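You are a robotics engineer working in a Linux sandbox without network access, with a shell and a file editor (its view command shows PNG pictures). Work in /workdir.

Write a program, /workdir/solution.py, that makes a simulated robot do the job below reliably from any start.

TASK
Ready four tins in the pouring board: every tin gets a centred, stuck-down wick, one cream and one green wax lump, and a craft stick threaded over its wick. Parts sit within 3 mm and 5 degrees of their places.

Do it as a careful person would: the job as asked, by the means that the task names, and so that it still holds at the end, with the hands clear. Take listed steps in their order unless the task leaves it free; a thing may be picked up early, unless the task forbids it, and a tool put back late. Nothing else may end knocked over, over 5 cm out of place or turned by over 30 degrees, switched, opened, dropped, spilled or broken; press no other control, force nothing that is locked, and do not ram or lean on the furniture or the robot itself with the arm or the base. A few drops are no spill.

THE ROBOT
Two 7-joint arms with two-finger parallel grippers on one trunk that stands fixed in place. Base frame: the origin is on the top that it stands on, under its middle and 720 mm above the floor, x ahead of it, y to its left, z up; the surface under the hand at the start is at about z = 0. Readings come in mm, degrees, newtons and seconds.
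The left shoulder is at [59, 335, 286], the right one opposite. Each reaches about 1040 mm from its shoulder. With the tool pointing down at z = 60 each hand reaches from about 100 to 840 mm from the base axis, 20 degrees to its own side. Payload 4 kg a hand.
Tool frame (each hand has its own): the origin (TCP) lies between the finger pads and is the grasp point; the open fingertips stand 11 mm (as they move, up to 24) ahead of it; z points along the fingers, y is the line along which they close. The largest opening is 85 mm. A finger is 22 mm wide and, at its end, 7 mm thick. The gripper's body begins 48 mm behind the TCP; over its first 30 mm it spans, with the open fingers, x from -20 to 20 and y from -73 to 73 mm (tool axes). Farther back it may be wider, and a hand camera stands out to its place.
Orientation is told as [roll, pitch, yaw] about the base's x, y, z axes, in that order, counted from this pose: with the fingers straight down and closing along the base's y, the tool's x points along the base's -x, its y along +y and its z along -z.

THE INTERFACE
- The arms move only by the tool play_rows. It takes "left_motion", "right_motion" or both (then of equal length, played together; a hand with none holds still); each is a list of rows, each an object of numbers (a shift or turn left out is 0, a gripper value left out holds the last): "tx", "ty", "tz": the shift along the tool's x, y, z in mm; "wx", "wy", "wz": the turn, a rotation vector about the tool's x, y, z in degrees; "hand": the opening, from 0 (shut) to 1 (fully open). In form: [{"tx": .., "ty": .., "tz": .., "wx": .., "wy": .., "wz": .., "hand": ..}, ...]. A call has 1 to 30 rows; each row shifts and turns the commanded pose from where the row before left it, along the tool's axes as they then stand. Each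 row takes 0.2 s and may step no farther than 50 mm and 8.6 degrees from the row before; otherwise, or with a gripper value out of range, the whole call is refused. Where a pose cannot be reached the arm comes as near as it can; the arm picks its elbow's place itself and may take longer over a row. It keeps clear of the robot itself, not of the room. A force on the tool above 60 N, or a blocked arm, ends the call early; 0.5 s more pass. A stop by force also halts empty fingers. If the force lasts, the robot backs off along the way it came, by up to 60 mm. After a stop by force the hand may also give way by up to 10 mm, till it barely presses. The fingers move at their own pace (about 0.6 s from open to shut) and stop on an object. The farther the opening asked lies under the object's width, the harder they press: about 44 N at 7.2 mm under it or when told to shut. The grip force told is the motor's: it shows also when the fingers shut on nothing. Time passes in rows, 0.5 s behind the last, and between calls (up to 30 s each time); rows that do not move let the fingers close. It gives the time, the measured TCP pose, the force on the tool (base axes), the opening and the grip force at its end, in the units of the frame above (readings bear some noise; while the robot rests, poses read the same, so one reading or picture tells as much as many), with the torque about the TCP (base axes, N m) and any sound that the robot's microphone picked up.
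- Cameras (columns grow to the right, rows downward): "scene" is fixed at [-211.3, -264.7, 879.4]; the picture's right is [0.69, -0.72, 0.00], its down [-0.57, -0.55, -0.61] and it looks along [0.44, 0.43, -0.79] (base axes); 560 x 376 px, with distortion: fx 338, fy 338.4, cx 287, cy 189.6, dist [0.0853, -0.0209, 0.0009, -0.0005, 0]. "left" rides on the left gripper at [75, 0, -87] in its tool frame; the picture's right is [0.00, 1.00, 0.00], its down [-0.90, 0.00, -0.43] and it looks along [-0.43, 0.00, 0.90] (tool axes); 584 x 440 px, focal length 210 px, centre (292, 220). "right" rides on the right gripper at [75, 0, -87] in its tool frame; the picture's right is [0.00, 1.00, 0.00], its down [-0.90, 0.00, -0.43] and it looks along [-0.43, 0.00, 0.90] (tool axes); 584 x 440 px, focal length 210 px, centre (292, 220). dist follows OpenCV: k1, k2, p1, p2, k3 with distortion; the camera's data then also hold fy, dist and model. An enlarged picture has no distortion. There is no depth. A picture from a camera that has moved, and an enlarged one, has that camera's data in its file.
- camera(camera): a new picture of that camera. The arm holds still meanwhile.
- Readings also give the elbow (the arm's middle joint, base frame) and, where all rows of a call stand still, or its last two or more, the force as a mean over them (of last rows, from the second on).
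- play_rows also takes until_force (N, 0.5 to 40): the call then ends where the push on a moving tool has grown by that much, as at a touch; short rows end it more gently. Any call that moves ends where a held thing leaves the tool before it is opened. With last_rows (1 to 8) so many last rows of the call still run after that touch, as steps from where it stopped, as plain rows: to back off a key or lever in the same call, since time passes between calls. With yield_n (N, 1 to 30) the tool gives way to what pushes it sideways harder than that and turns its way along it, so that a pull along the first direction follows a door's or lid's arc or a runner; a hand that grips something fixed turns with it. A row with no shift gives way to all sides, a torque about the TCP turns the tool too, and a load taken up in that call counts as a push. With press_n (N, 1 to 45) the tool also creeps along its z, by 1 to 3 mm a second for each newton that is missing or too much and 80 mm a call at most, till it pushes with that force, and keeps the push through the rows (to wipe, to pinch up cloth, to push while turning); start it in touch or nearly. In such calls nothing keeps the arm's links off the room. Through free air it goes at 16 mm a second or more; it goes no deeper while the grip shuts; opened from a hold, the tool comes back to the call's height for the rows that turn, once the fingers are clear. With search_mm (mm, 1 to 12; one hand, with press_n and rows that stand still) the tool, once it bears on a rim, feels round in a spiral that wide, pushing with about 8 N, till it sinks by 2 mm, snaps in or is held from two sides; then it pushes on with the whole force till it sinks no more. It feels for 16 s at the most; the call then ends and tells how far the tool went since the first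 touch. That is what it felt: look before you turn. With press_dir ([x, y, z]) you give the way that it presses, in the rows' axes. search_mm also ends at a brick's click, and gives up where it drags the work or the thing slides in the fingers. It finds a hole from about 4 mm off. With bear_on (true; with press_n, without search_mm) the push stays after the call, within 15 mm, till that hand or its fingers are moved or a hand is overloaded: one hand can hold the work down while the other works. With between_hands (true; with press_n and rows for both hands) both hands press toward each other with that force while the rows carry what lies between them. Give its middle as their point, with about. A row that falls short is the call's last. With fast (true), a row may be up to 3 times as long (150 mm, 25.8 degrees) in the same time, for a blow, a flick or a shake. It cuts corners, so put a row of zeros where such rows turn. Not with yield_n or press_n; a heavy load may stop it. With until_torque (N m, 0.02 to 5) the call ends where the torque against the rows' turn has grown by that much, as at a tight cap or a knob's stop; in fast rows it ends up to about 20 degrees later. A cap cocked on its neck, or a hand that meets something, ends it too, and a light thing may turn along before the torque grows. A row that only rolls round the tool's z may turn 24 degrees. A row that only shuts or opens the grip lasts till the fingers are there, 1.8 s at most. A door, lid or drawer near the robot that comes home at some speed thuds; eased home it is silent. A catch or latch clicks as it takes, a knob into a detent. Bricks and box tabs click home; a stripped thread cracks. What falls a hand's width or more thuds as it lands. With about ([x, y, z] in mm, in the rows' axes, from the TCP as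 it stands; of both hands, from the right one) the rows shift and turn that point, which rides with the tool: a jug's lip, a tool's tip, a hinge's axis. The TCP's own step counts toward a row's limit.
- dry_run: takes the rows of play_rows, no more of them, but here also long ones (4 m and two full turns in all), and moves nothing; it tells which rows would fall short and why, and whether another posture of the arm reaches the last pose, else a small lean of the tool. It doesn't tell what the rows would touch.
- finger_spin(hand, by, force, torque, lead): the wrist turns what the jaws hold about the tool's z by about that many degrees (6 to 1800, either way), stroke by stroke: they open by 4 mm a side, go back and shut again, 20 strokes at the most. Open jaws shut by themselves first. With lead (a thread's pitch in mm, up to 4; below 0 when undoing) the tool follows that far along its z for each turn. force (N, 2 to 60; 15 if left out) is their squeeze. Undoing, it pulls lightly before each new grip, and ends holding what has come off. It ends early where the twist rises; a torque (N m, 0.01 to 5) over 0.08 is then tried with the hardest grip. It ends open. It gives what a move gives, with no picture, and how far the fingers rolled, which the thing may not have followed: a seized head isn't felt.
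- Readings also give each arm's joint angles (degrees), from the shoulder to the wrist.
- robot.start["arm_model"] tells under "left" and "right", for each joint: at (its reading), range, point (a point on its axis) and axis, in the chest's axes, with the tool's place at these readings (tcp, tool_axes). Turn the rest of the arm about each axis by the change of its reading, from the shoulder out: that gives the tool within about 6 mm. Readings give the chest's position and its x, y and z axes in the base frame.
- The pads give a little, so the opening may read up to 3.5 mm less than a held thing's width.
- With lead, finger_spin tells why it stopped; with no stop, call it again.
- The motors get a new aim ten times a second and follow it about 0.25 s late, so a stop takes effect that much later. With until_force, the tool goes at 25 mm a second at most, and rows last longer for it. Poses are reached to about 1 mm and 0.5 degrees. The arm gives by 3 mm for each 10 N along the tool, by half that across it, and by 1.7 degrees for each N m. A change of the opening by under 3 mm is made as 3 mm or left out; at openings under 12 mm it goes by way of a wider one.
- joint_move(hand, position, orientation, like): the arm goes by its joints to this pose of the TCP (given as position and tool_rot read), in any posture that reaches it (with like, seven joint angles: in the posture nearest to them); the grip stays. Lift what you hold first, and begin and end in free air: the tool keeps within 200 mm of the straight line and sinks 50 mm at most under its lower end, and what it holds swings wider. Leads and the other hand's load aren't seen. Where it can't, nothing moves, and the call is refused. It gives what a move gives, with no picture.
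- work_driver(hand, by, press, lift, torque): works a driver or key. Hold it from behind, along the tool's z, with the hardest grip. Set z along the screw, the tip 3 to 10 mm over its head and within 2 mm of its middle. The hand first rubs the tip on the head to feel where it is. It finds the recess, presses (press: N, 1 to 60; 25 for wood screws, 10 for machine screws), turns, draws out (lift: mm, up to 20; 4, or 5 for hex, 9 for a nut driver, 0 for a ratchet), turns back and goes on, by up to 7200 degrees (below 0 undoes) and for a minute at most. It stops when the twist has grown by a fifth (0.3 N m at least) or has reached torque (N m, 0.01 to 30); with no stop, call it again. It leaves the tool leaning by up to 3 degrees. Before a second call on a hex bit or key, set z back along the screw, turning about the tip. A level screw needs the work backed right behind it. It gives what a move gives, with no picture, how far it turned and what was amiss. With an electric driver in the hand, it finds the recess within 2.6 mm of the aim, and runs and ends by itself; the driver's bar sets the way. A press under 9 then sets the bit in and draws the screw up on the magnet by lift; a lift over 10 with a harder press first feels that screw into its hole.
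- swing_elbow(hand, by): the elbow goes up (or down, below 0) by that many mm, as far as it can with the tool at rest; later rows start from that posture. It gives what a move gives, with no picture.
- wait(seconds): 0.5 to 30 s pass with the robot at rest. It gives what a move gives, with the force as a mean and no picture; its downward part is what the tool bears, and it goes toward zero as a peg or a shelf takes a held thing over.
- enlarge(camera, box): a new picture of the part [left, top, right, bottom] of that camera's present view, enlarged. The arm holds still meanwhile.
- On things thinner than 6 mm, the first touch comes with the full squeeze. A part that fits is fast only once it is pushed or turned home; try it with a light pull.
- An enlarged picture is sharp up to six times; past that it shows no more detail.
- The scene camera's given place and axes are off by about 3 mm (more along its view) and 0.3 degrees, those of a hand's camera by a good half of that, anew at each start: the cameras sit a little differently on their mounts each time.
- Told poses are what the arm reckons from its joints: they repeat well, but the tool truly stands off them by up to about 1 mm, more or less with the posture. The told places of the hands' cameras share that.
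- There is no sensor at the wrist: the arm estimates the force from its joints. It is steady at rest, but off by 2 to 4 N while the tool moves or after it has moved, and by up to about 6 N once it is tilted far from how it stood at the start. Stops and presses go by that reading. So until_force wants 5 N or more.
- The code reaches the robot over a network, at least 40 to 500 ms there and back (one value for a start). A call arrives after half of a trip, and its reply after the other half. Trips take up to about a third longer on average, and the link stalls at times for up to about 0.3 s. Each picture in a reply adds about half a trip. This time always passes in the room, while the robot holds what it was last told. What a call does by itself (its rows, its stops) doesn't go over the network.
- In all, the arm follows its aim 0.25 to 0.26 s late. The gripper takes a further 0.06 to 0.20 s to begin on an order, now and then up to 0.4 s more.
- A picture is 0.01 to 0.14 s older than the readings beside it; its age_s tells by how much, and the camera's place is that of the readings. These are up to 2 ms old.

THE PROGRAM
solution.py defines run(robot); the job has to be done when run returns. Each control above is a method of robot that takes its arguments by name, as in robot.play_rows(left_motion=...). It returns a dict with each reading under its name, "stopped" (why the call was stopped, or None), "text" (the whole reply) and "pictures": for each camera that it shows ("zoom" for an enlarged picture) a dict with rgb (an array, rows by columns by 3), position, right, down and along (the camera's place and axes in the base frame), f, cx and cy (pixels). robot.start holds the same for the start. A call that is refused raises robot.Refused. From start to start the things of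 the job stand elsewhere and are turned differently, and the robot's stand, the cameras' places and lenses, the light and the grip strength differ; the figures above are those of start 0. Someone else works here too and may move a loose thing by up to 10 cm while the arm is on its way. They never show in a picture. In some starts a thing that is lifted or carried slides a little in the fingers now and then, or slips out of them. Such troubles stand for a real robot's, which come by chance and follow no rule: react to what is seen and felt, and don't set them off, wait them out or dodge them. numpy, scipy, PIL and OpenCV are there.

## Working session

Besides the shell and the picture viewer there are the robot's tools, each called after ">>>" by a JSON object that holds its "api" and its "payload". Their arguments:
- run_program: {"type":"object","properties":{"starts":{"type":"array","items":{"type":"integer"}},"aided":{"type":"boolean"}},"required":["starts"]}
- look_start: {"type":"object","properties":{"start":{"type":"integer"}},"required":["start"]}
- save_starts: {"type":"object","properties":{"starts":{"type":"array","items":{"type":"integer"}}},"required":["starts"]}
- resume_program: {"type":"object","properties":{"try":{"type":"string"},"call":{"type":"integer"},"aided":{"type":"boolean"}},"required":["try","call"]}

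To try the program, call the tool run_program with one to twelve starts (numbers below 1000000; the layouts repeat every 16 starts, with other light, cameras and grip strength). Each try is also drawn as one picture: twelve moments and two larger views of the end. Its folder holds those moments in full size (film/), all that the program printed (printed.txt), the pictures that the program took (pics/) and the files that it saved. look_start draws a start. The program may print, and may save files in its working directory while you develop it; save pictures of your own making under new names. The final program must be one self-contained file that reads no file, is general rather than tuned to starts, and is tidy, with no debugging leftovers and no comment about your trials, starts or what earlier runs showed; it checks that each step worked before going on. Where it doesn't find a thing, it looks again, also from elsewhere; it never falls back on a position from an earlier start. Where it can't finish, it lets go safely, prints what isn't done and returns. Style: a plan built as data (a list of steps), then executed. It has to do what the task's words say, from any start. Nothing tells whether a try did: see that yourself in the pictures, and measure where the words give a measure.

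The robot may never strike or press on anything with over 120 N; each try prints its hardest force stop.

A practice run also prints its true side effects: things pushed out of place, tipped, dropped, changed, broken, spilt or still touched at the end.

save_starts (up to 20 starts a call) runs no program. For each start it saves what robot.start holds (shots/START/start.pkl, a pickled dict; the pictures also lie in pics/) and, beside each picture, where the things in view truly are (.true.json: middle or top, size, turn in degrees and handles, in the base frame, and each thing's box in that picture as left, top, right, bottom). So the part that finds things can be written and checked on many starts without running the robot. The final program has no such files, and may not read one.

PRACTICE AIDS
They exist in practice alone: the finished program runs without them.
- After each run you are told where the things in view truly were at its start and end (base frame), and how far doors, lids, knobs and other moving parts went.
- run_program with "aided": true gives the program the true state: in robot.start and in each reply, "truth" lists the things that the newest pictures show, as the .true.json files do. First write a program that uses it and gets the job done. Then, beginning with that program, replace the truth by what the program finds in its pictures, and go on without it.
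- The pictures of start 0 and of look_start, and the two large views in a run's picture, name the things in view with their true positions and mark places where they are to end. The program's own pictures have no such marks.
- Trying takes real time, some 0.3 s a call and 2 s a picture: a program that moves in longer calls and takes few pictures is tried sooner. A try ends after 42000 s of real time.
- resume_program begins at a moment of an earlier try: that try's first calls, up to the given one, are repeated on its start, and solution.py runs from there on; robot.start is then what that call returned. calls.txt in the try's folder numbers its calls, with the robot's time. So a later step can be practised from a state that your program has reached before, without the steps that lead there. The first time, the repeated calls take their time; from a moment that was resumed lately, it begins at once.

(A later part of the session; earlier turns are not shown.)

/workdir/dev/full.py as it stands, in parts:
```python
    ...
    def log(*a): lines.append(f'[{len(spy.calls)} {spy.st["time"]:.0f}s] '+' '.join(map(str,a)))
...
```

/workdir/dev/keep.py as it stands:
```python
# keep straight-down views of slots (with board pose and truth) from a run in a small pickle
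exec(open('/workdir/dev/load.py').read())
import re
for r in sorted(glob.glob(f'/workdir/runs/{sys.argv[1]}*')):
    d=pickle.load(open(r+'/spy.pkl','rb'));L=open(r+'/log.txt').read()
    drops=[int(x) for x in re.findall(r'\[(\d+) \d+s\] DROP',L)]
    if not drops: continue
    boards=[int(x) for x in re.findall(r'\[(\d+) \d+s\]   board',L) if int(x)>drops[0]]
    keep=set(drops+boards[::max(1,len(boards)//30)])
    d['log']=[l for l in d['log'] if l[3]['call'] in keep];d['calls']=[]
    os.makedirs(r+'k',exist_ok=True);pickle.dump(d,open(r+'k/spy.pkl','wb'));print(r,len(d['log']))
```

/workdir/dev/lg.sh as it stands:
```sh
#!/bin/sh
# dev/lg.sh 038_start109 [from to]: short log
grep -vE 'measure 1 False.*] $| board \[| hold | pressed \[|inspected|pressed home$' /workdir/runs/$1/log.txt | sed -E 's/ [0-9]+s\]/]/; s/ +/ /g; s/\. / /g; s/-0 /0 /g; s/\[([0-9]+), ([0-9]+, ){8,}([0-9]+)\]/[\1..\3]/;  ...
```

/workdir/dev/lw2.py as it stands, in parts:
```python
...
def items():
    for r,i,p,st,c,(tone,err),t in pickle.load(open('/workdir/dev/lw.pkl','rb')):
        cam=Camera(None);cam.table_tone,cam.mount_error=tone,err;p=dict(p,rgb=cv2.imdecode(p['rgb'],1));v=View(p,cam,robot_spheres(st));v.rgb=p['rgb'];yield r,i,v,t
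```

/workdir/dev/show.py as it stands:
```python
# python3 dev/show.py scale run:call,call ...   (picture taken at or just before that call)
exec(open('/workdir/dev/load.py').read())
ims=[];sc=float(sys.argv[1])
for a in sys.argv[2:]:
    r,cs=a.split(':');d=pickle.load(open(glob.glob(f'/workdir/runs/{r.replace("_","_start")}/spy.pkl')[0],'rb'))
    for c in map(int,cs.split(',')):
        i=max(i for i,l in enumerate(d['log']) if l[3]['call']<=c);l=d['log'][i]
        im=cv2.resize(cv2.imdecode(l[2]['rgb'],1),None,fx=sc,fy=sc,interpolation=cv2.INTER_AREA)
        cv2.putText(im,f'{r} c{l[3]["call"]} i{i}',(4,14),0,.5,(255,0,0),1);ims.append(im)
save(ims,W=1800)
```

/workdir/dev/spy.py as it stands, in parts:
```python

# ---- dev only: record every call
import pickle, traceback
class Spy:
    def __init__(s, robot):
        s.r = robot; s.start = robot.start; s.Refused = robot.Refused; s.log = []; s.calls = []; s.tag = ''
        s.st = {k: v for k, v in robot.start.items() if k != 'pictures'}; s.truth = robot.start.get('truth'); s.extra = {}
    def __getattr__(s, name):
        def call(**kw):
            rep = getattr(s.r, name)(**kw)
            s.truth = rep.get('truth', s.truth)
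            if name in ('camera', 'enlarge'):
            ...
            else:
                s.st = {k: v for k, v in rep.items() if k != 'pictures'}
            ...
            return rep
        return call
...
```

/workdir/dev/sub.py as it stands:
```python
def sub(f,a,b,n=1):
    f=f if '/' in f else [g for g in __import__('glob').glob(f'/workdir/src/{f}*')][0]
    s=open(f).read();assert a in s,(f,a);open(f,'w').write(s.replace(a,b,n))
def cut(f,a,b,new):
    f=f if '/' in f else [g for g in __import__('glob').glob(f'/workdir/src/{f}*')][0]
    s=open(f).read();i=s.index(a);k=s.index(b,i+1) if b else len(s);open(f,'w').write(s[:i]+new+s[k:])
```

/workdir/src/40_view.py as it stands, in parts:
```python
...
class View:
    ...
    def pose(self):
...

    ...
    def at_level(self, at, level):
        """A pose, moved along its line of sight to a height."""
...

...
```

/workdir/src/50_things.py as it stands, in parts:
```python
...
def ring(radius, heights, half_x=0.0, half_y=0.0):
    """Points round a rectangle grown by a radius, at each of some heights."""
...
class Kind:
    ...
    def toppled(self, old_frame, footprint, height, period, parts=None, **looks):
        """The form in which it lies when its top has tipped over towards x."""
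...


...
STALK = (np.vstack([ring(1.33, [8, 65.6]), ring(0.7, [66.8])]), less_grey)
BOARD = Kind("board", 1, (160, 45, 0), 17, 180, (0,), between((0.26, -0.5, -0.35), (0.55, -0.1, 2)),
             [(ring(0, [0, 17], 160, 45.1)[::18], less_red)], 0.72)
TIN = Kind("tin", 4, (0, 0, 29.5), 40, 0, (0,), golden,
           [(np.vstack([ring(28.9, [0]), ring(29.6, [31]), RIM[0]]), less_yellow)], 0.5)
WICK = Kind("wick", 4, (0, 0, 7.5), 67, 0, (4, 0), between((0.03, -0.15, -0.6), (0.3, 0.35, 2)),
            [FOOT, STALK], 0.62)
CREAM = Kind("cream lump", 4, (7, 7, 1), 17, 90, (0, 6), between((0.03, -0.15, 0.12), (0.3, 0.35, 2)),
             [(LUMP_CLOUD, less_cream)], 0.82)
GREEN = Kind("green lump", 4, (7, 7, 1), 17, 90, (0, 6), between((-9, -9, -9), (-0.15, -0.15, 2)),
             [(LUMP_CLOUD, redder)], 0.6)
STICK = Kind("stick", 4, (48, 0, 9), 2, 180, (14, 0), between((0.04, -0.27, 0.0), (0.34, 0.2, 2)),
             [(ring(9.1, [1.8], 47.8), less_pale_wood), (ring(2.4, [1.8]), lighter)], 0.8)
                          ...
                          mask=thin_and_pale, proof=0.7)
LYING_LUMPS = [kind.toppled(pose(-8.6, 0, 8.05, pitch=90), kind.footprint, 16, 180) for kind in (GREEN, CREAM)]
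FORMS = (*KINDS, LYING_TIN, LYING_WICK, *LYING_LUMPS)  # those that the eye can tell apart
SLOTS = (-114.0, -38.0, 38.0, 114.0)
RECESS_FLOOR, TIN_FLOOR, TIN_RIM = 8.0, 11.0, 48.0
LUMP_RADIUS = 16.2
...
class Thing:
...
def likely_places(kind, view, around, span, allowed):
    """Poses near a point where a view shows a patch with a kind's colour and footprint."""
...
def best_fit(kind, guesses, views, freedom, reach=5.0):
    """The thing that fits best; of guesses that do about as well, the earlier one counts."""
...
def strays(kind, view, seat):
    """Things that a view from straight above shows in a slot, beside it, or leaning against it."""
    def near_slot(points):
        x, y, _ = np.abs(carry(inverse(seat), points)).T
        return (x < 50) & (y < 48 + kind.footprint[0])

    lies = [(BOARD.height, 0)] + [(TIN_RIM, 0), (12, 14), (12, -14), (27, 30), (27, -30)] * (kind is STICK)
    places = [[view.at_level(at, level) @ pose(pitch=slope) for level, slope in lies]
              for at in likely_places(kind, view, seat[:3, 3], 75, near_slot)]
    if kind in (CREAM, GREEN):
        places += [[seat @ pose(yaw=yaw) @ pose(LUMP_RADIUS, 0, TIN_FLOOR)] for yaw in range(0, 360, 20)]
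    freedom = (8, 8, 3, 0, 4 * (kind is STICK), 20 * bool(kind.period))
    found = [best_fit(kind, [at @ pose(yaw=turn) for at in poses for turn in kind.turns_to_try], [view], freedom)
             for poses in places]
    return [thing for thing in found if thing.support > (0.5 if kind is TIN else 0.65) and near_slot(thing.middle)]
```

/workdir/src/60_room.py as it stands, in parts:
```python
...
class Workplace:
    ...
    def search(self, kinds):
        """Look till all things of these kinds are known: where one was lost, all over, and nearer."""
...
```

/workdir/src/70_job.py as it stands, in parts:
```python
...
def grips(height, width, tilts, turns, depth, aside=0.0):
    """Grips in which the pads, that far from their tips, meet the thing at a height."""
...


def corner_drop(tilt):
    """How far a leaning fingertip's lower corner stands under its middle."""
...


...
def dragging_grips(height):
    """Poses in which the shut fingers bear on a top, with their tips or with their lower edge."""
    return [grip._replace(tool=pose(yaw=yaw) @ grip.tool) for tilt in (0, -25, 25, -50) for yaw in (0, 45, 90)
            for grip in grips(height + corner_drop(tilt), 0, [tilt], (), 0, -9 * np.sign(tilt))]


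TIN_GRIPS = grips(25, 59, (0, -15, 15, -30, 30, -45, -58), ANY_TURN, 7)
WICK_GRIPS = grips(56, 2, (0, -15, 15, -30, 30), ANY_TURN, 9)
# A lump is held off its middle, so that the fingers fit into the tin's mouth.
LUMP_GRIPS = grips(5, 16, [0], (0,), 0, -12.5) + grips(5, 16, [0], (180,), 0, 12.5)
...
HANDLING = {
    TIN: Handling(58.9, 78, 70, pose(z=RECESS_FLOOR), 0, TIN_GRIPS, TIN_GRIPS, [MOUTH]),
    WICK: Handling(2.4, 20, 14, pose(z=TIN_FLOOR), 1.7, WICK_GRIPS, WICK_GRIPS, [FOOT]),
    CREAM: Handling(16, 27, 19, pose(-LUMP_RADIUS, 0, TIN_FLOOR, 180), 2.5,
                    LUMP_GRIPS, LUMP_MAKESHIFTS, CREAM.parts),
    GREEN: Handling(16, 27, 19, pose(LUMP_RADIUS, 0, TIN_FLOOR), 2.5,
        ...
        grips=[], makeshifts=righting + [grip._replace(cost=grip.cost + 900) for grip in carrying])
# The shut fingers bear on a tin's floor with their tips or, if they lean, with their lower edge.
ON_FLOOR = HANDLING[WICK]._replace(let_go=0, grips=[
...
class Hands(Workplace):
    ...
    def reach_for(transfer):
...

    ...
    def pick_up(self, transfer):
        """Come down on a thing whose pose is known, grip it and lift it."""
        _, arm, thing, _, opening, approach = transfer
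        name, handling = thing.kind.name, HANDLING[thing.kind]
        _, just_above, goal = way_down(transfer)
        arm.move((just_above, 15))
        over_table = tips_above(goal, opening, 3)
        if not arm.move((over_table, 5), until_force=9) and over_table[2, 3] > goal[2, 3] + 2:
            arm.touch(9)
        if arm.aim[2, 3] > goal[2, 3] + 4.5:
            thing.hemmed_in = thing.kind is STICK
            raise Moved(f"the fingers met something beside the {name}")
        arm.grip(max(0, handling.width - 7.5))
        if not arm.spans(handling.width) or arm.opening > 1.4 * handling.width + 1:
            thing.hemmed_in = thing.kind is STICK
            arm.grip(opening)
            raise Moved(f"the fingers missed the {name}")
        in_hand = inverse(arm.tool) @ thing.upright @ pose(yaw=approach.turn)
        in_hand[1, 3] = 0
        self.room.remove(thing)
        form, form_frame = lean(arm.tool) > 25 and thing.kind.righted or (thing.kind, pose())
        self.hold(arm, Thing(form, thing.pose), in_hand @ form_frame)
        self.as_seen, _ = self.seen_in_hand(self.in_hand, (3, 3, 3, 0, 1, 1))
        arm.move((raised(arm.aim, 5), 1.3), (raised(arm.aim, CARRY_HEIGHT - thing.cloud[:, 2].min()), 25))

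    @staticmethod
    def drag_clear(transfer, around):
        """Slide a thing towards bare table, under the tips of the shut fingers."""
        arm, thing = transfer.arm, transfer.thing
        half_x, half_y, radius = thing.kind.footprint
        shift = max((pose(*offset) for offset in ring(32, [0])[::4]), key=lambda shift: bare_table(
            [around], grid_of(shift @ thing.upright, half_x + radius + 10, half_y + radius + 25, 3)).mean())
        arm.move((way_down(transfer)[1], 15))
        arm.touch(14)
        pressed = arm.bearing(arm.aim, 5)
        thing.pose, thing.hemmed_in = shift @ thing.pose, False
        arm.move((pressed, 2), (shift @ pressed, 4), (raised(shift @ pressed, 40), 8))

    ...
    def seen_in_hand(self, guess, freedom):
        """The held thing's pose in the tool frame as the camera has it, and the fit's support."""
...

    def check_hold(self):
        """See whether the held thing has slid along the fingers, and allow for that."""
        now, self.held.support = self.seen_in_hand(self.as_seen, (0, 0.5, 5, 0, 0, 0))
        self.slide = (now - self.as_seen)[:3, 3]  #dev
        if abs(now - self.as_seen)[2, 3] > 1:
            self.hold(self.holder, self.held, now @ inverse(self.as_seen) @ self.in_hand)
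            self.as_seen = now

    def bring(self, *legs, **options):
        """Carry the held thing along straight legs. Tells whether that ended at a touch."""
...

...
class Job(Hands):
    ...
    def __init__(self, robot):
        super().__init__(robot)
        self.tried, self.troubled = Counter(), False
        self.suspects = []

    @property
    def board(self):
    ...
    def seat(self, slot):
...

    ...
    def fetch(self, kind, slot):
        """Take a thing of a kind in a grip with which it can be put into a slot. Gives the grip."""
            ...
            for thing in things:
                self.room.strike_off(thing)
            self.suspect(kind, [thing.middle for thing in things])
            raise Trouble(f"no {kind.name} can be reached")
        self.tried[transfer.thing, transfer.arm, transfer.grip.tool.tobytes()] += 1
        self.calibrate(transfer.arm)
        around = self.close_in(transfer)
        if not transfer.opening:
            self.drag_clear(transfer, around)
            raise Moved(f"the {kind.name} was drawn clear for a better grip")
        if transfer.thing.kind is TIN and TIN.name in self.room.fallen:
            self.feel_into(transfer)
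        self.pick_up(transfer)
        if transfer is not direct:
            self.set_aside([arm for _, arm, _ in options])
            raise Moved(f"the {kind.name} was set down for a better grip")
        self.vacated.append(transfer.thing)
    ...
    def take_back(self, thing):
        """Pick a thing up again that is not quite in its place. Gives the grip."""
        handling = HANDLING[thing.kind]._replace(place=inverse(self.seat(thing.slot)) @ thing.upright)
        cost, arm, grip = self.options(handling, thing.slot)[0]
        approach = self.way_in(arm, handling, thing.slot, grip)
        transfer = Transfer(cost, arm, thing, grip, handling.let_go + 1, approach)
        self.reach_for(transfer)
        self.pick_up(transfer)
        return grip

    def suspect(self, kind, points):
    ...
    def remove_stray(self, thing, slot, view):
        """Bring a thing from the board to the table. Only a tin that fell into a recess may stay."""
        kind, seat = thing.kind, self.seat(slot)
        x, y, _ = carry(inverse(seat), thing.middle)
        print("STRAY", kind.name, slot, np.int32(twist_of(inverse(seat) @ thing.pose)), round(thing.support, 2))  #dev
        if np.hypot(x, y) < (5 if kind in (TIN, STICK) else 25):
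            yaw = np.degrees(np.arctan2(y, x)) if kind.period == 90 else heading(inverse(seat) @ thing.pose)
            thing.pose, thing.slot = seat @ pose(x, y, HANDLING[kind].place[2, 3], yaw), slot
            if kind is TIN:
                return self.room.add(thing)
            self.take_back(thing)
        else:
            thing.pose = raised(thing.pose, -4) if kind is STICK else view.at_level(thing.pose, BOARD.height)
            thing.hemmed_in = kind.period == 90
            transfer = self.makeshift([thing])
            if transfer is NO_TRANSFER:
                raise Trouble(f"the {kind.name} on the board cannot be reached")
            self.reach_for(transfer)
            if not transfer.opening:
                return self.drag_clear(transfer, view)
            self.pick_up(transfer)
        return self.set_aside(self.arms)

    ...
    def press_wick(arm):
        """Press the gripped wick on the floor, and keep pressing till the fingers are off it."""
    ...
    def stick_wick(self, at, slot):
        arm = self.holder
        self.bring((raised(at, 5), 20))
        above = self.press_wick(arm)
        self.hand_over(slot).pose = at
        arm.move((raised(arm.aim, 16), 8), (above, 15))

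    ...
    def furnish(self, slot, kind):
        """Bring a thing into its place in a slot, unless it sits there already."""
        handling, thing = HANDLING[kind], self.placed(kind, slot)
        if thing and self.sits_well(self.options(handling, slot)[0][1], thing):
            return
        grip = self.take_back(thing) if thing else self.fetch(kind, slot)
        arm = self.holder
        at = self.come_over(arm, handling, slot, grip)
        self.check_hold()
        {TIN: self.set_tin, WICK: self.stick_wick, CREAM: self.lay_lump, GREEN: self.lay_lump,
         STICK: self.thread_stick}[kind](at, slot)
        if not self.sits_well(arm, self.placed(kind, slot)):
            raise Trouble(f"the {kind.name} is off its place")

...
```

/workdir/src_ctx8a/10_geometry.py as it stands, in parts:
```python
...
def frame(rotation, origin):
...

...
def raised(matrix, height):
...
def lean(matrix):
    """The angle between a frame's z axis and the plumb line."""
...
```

```bash
cd /workdir; cat > dev/t3.sh <<'E'
#!/bin/sh
for d in /workdir/runs/$1*; do echo "== $(basename $d)"; grep -E 'DROP|STRAY|FAILED|!!|found|Error' $d/log.txt | grep -v injected | sed -E 's/ [0-9]+s\]/]/; s/!! tin [1-4], [a-z ]+: (the )?//; s/ +/ /g; s/ was set down for a better grip/ relay/; s/ is not where it was seen/ NW/; s/ does not lie as it was seen/ NL/; s/ found \[.*\]/ found/; s/ lump//; s/, /,/g' | cut -c1-80 | tr '\n' ' ' | cut -c1-${2:-1300}; echo; done
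E
chmod +x dev/t3.sh; dev/t3.sh 051
```

```text
== 051_start224
[44] found [74] DROP tin 0 0.65 [([-35,5,37],0)] [76] STRAY tin 0 [-35 4 15 0 0 15] 0.9 [149] DROP tin 1 0.9 [([36,7,37],180)] [153] STRAY tin 1 [35 6 19 0 0 15] 0.99 [172] tin NL [184] tin stands upside down [194] tin NL [239] tin NW [262] DROP tin 2 0.67 [] [304] tin relay [322] tin relay [365] found [388] DROP tin 3 -0.25 [([-42,159,20],0),([-152,-1,28],0),([-75,0,28],0)] [410] found 

== 051_start225
[39] found [200] DROP wick 0 0.09 [([16,58,34],0)] [252] DROP wick 1 0.94 [([-60,57,34],0),([-7,12,38],50)] [383] found [402] DROP wick 2 0.7 [([-9,-39,51],0),([-82,13,38],51)] [406] STRAY wick 2 [ -8 -38 19 0 0 -149] 0.91 [441] no wick can be reached [620] found [620] no wick was found [620] FAILED tin 4,wick 

== 051_start226
[37] found [277] wick is off its place [297] wick is off its place [316] wick is off its place [335] wick is off its place [354] wick is off its place [391] DROP cream 0 0.81 [([17,-3,20],85)] [393] STRAY cream 0 [16 -2 14 0 0 -5] 0.89 [411] cream NL [451] DROP cream 1 -0.12 [([75,41,25],90)] [457] STRAY cream 2 [ -3 43 10 0 0 168] 0.83 [457] cream on the board cannot be reached [465] STRAY cream 2 [ -3 42 12 0 0 168] 0.85 [465] cream on the board cannot be reached [473] STRAY cream 2 [ -3 42 11 0 0 168] 0.81 [473] cream on the board cannot be reached [493] cream relay [534] cream relay [564] DROP cream 2 -0.35 [([-2,41,25],90)] [566] STRAY cream 2 [ -2 39 22 0 0 168] 0.76 [566] cream on the board cannot be reached [569] STRAY cream 3 [ -15 -1 13 0 0 -178] 0.72 [586] STRAY cream 2 [ -2 39 24 0 0 168] 0.72 [586] cream on the board cannot be reached [592] STRAY cream 2 [ -2 39 24 0 0 168] 0.75 [592] cream on the board cannot be reached [624] found [624] no cream can be reached [631] STRAY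 cream 2 [ -3 43 10 0 0 168] 0.8 [631] cream on the board cannot be reached [637] STRAY cream 2 [ -3 42 11 0 0 168] 0.81 [637] cream on the board cannot be reached [643] STRAY cream 2 [ -3 43 10 0 0 168] 0.79 [643] cream on the board cannot be reached [702] found [706] cream NL [706] no cream can b

== 051_start227
[37] found [287] cream relay [550] DROP stick 0 0.85 [([18,-49,17],18)] [553] STRAY stick 0 [ 17 -48 13 7 -12 60] 0.97 [608] DROP stick 1 1.04 [([-38,128,1],0)] [612] STRAY stick 1 [-1 -4 38 0 -1 88] 0.83 [667] DROP stick 2 0.97 [([-12,-74,12],12)] [671] STRAY stick 2 [-11 -72 13 12 -7 113] 0.98 [678] it slipped out of the fingers [685] STRAY stick 2 [-22 -77 14 12 -7 113] 0.97 [691] fingers missed the stick [698] STRAY stick 2 [-20 -77 13 11 -7 113] 0.97 [703] it slipped out of the fingers [884] found [884] no stick was found [884] FAILED tin 4,stick 

== 051_start228
[40] found [70] DROP tin 0 1.11 [([0,-2,31],5)] [72] STRAY tin 0 [ 0 -2 11 0 0 150] 0.78 [106] DROP tin 1 -0.01 [([-111,-75,28],19)] [126] tin NL [170] tin NW [193] DROP tin 2 -0.47 [([-76,-1,28],0)] [229] found [236] tin NL [298] DROP tin 3 1.19 [] [304] STRAY tin 3 [ 3 0 10 0 0 150] 0.92 

== 051_start229
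[30] found [193] DROP wick 0 0.47 [] [245] DROP wick 1 0.34 [([-16,-62,34],0)] [289] found [307] DROP wick 2 0.71 [([-21,-35,51],0)] [311] STRAY wick 2 [-20 -35 16 0 0 149] 0.68 [363] wick relay [384] wick relay [404] DROP wick 3 0.7 [] [425] found [443] wick relay [475] wick relay 

== 051_start230
[47] found [67] tin NL [106] tin NW [330] DROP cream 0 0.39 [([62,-37,25],90)] [335] STRAY cream 1 [-11 -34 22 0 0 156] 0.8 [335] cream on the board cannot be reached [341] STRAY cream 1 [-12 -35 23 0 0 155] 0.73 [341] cream on the board cannot be reached [394] DROP cream 1 -0.16 [([-14,-36,25],90)] [398] STRAY cream 2 [-14 2 16 0 0 171] 0.67 [454] DROP cream 2 0.58 [([-90,-36,25],90),([42,-19,26],0)] [456] STRAY cream 1 [-12 -34 23 0 0 156] 0.81 [456] cream on the board cannot be reached [458] STRAY cream 2 [ 42 -18 16 0 0 130] 0.74 [458] cream on the board cannot be reached [462] STRAY cream 1 [-12 -34 23 0 0 155] 0.75 [462] cream on the board cannot be reached [464] STRAY cream 2 [ 42 -18 17 0 0 130] 0.74 [464] cream on the board cannot be reached [466] STRAY cream 3 [-33 -18 17 0 0 131] 0.86 [466] cream on the board cannot be reached [470] STRAY cream 2 [ 42 -18 17 0 0 131] 0.74 [470] cream on the board cannot be reached [472] STRAY cream 3 [-33 -18 16 0 0 131] 0.82 [472] cream on the board cannot be reached [472] FAILED tin 3,cream 

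== 051_start231
[41] found [274] wick is off its place [533] DROP stick 0 0.08 [([-2,-90,10],10)] [535] STRAY stick 0 [ -1 -87 14 9 8 -96] 0.95 [541] fingers missed the stick [546] STRAY stick 0 [ -8 -88 14 9 8 -95] 0.97 [599] DROP stick 1 -0.44 [([-2,73,27],27)] [603] STRAY stick 1 [ -2 72 24 -20 -19 -89] 0.96 [627] fingers missed the stick [668] DROP stick 2 0.64 [([23,49,17],163)] [672] STRAY stick 2 [ 22 49 13 -8 -12 -68] 1.0 [719] stick was drawn clear for a better grip [740] DROP stick 3 0.48 [([3,65,29],30)] [744] STRAY stick 3 [ 2 65 24 -20 -23 -82] 0.93 
```

```bash
cd /workdir; awk '{n=substr($1,2)+0; if(n>=190&&n<=375) print}' runs/051_start226/log.txt | sed -E 's/ [0-9]+s\]/]/; s/ +/ /g' | grep -v measure | cut -c1-110 | tail -62; tail -2 runs/051_start226/log.txt; dev/lg.sh 051_start227 667 720; python3 dev/show.py 0.5 051_226:271,277,297,316,335,354 051_227:671,676,685,698,712,884 051_225:252,262,266
```

```text
[233] board [ 272.6 374. -132.1] [100 96]
[233] inspected [-0.4 0.5 0. ] 0.8
[233] 11 tin 3, wick
[245] took left cost 279 grip 105.0 open 2.2 inhand [ 0.7 -0. -0. -0.1 -0.2 0. ]
[247] board [ 272.6 374.4 -132.1] [100 93]
[249] hold [-0. 0. 0.2] 0.83
[252] let go [ 0.3 -0.1 -10.2 -0.1 -0.2 119.8]
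[255] board [ 272.6 374.7 -132.1] [100 93]
[255] inspected [-0.1 0. 0. ] 0.81
[255] 12 tin 4, wick
[267] took left cost 367 grip 105.0 open 2.2 inhand [ 0.1 -0. 0.5 -0. -0.1 0. ]
[269] board [ 273.2 374.1 -132.1] [100 93]
[271] hold [-0. 0.1 0.1] 0.94
[274] let go [ -0. 0.1 -9.6 -0.2 0.2 119.9]
[277] board [ 272.9 374.4 -132.1] [100 94]
[277] inspected [-0.9 1.6 0. ] 0.83
[277] !! tin 4, wick: the wick is off its place
[280] board [ 273. 374.3 -132.1] [100 93]
[280] inspected [-0.9 1.6 0. ] 0.82
[287] took left cost 173 grip 105.0 open 2.2 inhand [-0.1 -0. -0.3 0. 0.1 0.1]
[289] board [ 273.2 374. -132.1] [100 93]
[291] hold [ 0. -0.2 6.1] 0.87
[294] let go [ -0.1 0.1 -15.8 -0.3 0. 120.2]
[297] board [ 272.9 374.3 -132.1] [100 93]
[297] inspected [-0.4 1.7 0. ] 0.81
[297] !! tin 4, wick: the wick is off its place
[299] board [ 272.9 374.3 -132.1] [100 93]
[299] inspected [-0.4 1.7 0. ] 0.81
[306] took left cost 173 grip 105.0 open 2.2 inhand [ 0.3 -0. -0.4 -0.1 0.1 -0.1]
[308] board [ 273. 374.1 -132.1] [100 93]
[310] hold [0. 0.5 5.9] 0.92
[313] let go [ -0.6 -0.1 -15.6 -0.1 -0.2 120.2]
[316] board [ 272.7 374.5 -132.1] [100 93]
[316] inspected [-0.9 1.9 0. ] 0.82
[316] !! tin 4, wick: the wick is off its place
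[318] board [ 272.8 374.5 -132.1] [100 95]
[318] inspected [-0.9 1.9 0. ] 0.82
[325] took left cost 173 grip 105.0 open 2.2 inhand [ 0.3 -0. -0.3 -0.1 -0. -0.1]
[327] board [ 273.4 374.3 -132.1] [100 93]
[329] hold [ 0. -0.2 3.2] 0.32
[332] let go [ 0.1 -0.1 -13. 0.1 0.1 120.1]
[335] board [ 273.2 374.6 -132.1] [100 94]
[335] inspected [-1.1 1.4 0. ] 0.81
[335] !! tin 4, wick: the wick is off its place
[337] board [ 273.1 374.5 -132.1] [100 94]
[337] inspected [-1.1 1.4 0. ] 0.83
[344] took left cost 173 grip 105.0 open 2.2 inhand [ 0.4 -0. -0.1 -0.1 -0. -0.1]
[346] board [ 273.3 374.5 -132.1] [100 92]
[348] hold [ 0. -0.3 6.6] 0.85
[351] let go [ 0.1 0.4 -16.3 -0.2 -0. 119.9]
[354] board [ 272.8 374.7 -132.1] [100 92]
[354] inspected [-1. 1.8 0. ] 0.82
[354] !! tin 4, wick: the wick is off its place
[356] board [ 272.8 374.4 -132.1] [100 92]
[356] inspected [-1. 1.8 0. ] 0.82
[363] took left cost 173 grip 105.0 open 2.2 inhand [ 0.1 -0. -0.2 0. 0.1 0.1]
[365] board [ 272.9 374.5 -132.1] [100 92]
[367] hold [ 0. 1.7 -1.7] 0.3
[370] let go [ 0.4 -0.1 -7.7 -0.3 0.1 104.8]
[373] board [ 272.7 374.6 -132.1] [100 94]
[373] inspected [-1.1 -1.3 0. ] 0.83
[373] 13 tin 1, cream lump
[724 1585s] left [1.84, -1.52, 0.66, -0.22, 0.34, 0.19]
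[724 1585s] right [1.77, -2.85, -0.39, -0.15, -0.31, -0.13]
[667] DROP stick 2 0.97 [([-12, -74, 12], 12)]
[667] !! injected
[671] STRAY stick 2 [-11 -72 13 12 -7 113] 0.98
[678] !! it slipped out of the fingers
[685] STRAY stick 2 [-22 -77 14 12 -7 113] 0.97
[691] !! the fingers missed the stick
[698] STRAY stick 2 [-20 -77 13 11 -7 113] 0.97
[703] !! it slipped out of the fingers
```

View /workdir/pics/m.png

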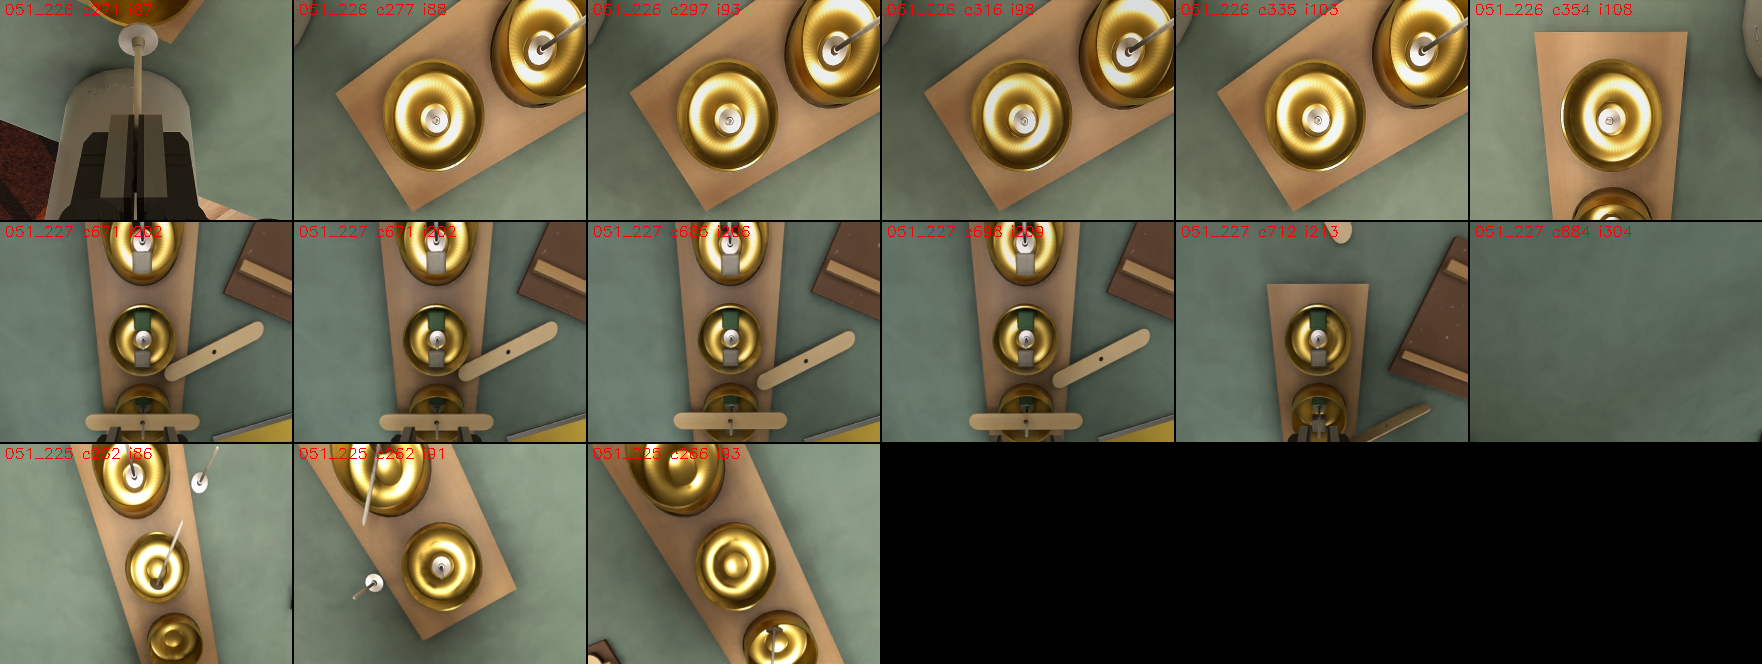

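```bash
cd /workdir; python3 dev/keep.py 051_start225 >/dev/null; mv runs/051_start225k runs/k051_start225; python3 - <<'E'
exec(open('dev/sub.py').read())
sub('50','''LYING_LUMPS = [''','''LEANING_WICK = WICK.toppled(pose(-12, 0, 5.7, pitch=50), (26, 0, 2), 49, 360, [STALK])  # against a tin's rim
LYING_LUMPS = [''')
cut('50','''    places = [[view.at_level(at, level) @ pose(pitch=slope)''',None,'''    trials = [(kind, [view.at_level(at, level) @ pose(pitch=slope) for level, slope in lies])
              for at in likely_places(kind, view, seat[:3, 3], 75, near_slot)]
    if kind in (WICK, CREAM, GREEN):
        form, radius = (LEANING_WICK, 0) if kind is WICK else (kind, LUMP_RADIUS)
        trials += [(form, [seat @ pose(yaw=yaw) @ pose(radius, 0, TIN_FLOOR)]) for yaw in range(0, 360, 15)]
    found = [best_fit(form, [at @ pose(yaw=turn) for at in poses for turn in form.turns_to_try], [view],
                      (8, 8, 3, 0, 4 * (form is STICK), 20 * bool(form.period))) for form, poses in trials]
    return [thing for thing in found
            if thing.support > (0.5 if kind is TIN else 0.65) and near_slot(thing.middle)]
''')
sub('70','''# The shut fingers bear on a tin's floor''','''HANDLING[LEANING_WICK] = HANDLING[WICK]._replace(grips=grips(19, 2, [0], (0, 180), 4, 4))
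# The shut fingers bear on a tin's floor''')
sub('70','''        form, form_frame = lean(arm.tool) > 25 and thing.kind.righted or (thing.kind, pose())
''','''        can_right = thing.kind.righted and (lean(arm.tool) > 25 or thing.kind is LEANING_WICK)
        form, form_frame = thing.kind.righted if can_right else (thing.kind, pose())
''')
cut('70','''    return [grip._replace(tool=pose(yaw=yaw) @ grip.tool) for tilt in (0, -25, 25, -50)''','''

TIN_GRIPS''','''    return [grip._replace(tool=pose(yaw=yaw) @ grip.tool) for yaw in (0, 45, 90)
            for tilt, aside in ((0, 0), (0, 8), (0, 14), (-25, 9), (25, -9), (-50, 9))
            for grip in grips(height + corner_drop(tilt), 0, [tilt], (), 0, aside)]
''')
sub('70','''            thing.pose = raised(thing.pose, -4) if kind is STICK else view.at_level(thing.pose, BOARD.height)
            thing.hemmed_in = kind.period == 90
''','''            if kind is not STICK:
                thing.pose = frame(seat[:3, :3], view.at_level(thing.pose, BOARD.height)[:3, 3])
            thing.hemmed_in = bool(kind.period)
''')
sub('70','def drag_clear(transfer, around):','def drag_clear(transfer, around, distance):')
sub('70','ring(32, [0])[::4]','ring(distance, [0])[::4]')
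sub('70','self.drag_clear(transfer, around)','self.drag_clear(transfer, around, 32)')
sub('70','self.drag_clear(transfer, view)','self.drag_clear(transfer, view, 50)')
# wick: allow for a miss that repeats
sub('70','''        self.suspects = []
''','''        self.suspects = []
        self.wick_allowance = np.zeros((len(SLOTS), 2))
''')
sub('70','''        self.bring((raised(at, 5), 20))
        above = self.press_wick(arm)''','''        self.bring((pose(*self.wick_allowance[slot], 5) @ at, 20))
        above = self.press_wick(arm)''')
sub('70','''        grip = self.take_back(thing) if thing else self.fetch(kind, slot)
''','''        if thing and kind is WICK:
            self.wick_allowance[slot] -= 0.6 * np.clip((thing.pose - self.seat(slot))[:2, 3], -2, 2)
        grip = self.take_back(thing) if thing else self.fetch(kind, slot)
''')
sub('70','''        self.as_seen, _ = self.seen_in_hand(self.in_hand, (3, 3, 3, 0, 1, 1))
''','''        self.note_hold()
''')
sub('70','''    def check_hold(self):''','''    def note_hold(self):
        self.as_seen, _ = self.seen_in_hand(self.in_hand, (3, 3, 3, 0, 1, 1))

    def check_hold(self):''')
sub('70','''        self.reach_for(transfer)
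        self.pick_up(transfer)
        return grip''','''        self.reach_for(transfer)
        self.pick_up(transfer)
        self.note_hold()  # once more, now that the tin no longer hides it
        return grip''')
E
python3 dev/stray.py 050_225:2 051_225:2 050_229:2 050_228:2:2 050_224:2:3 2>&1 | tail -10 | cut -c1-2500
python3 - <<'E'
import glob,re,collections,numpy as np
S=collections.defaultdict(list)
for f in glob.glob('/workdir/runs/05[01]*/log.txt')+glob.glob('/workdir/runs/042*/log.txt'):
    k=None
    for l in open(f):
        m=re.search(r'\] \d\d tin \d, (.*)',l)
        if m:k=m[1]
        m=re.search(r'hold \[(.*)\] (.*)',l)
        if m:S[k].append([*map(float,m[1].split()),float(m[2])])
for k,v in S.items():
    v=np.array(v);print(k,len(v),np.percentile(v[:,3],[0,5,25,50]).round(2),[tuple(x) for x in v[np.abs(v[:,2])>1.5][:,1:].tolist()][:14])
E
```

```text
225 c200 w | 225 c214 w | 225 c222 w 100T[0,0,52] | 225 c236 w | 225 c240 w 90f[-1,0,36] MISS[[11, -5, 38]] | 225 c254 w 88f[-1,0,36] MISS[[11, -5, 38]] | 225 c262 w  MISS[[-13, -5, 45]] | 225 c200 w | 225 c226 w | 225 c234 w 98T[0,0,53] | 225 c248 w | 225 c252 w 91f[-4,-3,36] MISS[[7, -12, 38]] | 225 c295 w 91f[-4,-3,36] MISS[[7, -12, 38]] | 225 c303 w 99f[0,0,53] MISS[[5, -13, 38]] | 225 c398 w | 225 c402 w 71T[9,39,54] | 225 c433 w | 225 c441 w 98T[0,0,52] | 229 c199 w | 229 c213 w | 229 c221 w 94T[0,-1,51] | 229 c235 w | 229 c239 w | 229 c253 w | 229 c261 w 100T[0,0,51] | 229 c308 w | 229 c312 w 91T[33,17,51] | 228 c69 w | 228 c96 w | 228 c126 w | 228 c149 w | 228 c160 w | 228 c208 w | 228 c305 w | 224 c83 w | 224 c140 w | 224 c264 w | 224 c353 w | 224 c430 w | 224 c499 w | 224 c568 w | 224 c740 w
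set in 96 [0.48 0.67 0.92 0.96] [(0.1, 1.6, 0.68), (0.1, 1.6, 1.0), (-0.2, 1.7, 0.62), (-0.3, -1.8, 0.61)]
wick 86 [0.19 0.32 0.72 0.94] [(0.0, 1.9, 0.35), (-4.7, -2.8, 0.19), (-0.1, 2.0, 0.46), (-0.2, 6.1, 0.87), (0.5, 5.9, 0.92), (-0.2, 3.2, 0.32), (-0.3, 6.6, 0.85), (1.7, -1.7, 0.3), (-0.1, 1.9, 0.65), (-0.1, 1.7, 0.67), (0.7, -5.7, 0.32), (-0.0, 1.8, 0.42), (-0.2, 1.9, 0.42), (-0.1, 2.0, 0.33)]
cream lump 63 [0.47 0.91 0.95 0.97] [(0.0, 2.3, 0.96), (0.0, 2.3, 0.98)]
green lump 57 [0.97 1.   1.   1.  ] [(0.0, 2.1, 1.0)]
stick 42 [0.68 0.73 0.77 0.81] []
contents checked 5 [0.51 0.59 0.91 0.92] [(1.7, 4.2, 0.51)]
```

View /workdir/pics/m.png

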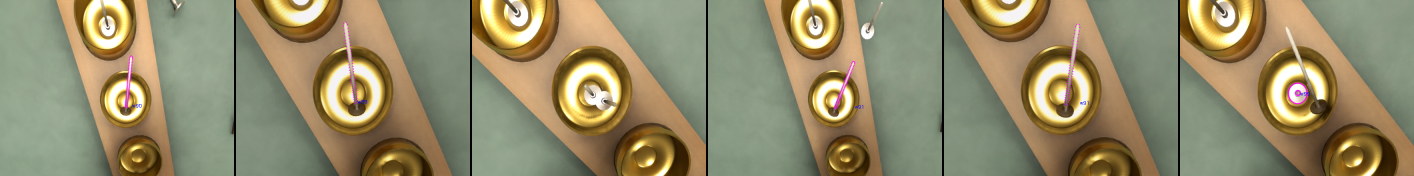

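```bash
cd /workdir && ls && wc -l src/*.py && cat build.sh && cat dev/o.py && cat dev/onboard.py
```

```text
__pycache__
build.sh
dev
keep
montage.py
pics
runs
shots
solution.py
solution_046.py
src
src_ctx4
src_ctx5
src_ctx7
src_ctx8a
start0
truth_table.py
   17 src/00_head.py
  103 src/10_geometry.py
  113 src/20_kinematics.py
  237 src/30_arm.py
  177 src/40_view.py
  378 src/50_things.py
  304 src/60_room.py
  691 src/70_job.py
   35 src/90_run.py
 2055 total
#!/bin/sh
# ./build.sh -> clean solution.py ; ./build.sh dev/x.py -> with spy and dev run()
cd /workdir
if [ $# -eq 0 ]; then cat src/*.py | grep -v "#dev$" > solution.py; else cat src/*.py dev/spy.py "$@" > solution.py; fi
python3 -m py_compile solution.py
WHAT=[((TIN,),9),((WICK,),13),((CREAM,GREEN),25),((STICK,),29)]
FAILS=0
PATIENCE=45
def before(job,spy,log,plan):
    global LAST
    seed=int(spy.start['pictures']['scene']['rgb'].astype(int).sum());rng=np.random.default_rng(seed)
    b=[t for t in spy.start['truth'] if t['name']=='pouring board'][0]
    layout=[-15,-30,48,174,30,31,-79,-37,-95,-90,-86,-5,-175,-18,-57,-55].index(b['yaw'])
    kinds,LAST=WHAT[layout%len(WHAT)];done=set();N={v:k for k,v in NAMES.items()};old=Job.come_over
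    def come_over(self,arm,handling,slot,grip):
        if self.holder and self.held.kind in kinds and (self.held.kind,slot) not in done and (self.held.kind,slot) not in globals().get('SPARE',()):
            kind=self.held.kind;done.add((kind,slot))
            ap=self.way_in(arm,handling,slot,grip);self.look_into(arm,slot,ap.start);a=arm.aim;tw=twist_of(inverse(a)@ap.start)
            s=rng.uniform(-.5,1.2);w=HANDLING[kind].open_to;trail=arm.trail
            arm.load_width=0
            with suppress(Trouble):
                if 0<s<1: arm.move((a@twisted(tw*max(0,s-.3)),12),(a@twisted(tw*min(1,s+.1)),10,w))
                elif s>=1: arm.move((ap.start,15))
            trail=arm.trail
            with suppress(Trouble): arm.grip(w)
            p=arm.tool[:3,3];arm.move((raised(a,10),15));arm.camera.close_up(carry(self.board.pose,[(SLOTS[slot]+x,y,20) for x in(-75,75) for y in(-75,75)]))
            B=inverse(self.board.pose)
            T=[(np.int32(np.round(carry(B,t['centre'])-(SLOTS[slot],0,0))).tolist(),t['tilt']) for t in spy.truth if t['name']==N[kind] and length((t['centre']-p)[:2])<150 and not any(length(o.middle-t['centre'])<5 for o in self.room.things)]
            arm.trail=trail
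            log('DROP',kind.name,slot,round(s,2),T);raise Dropped('injected')
        return old(self,arm,handling,slot,grip)
    Job.come_over=come_over
```

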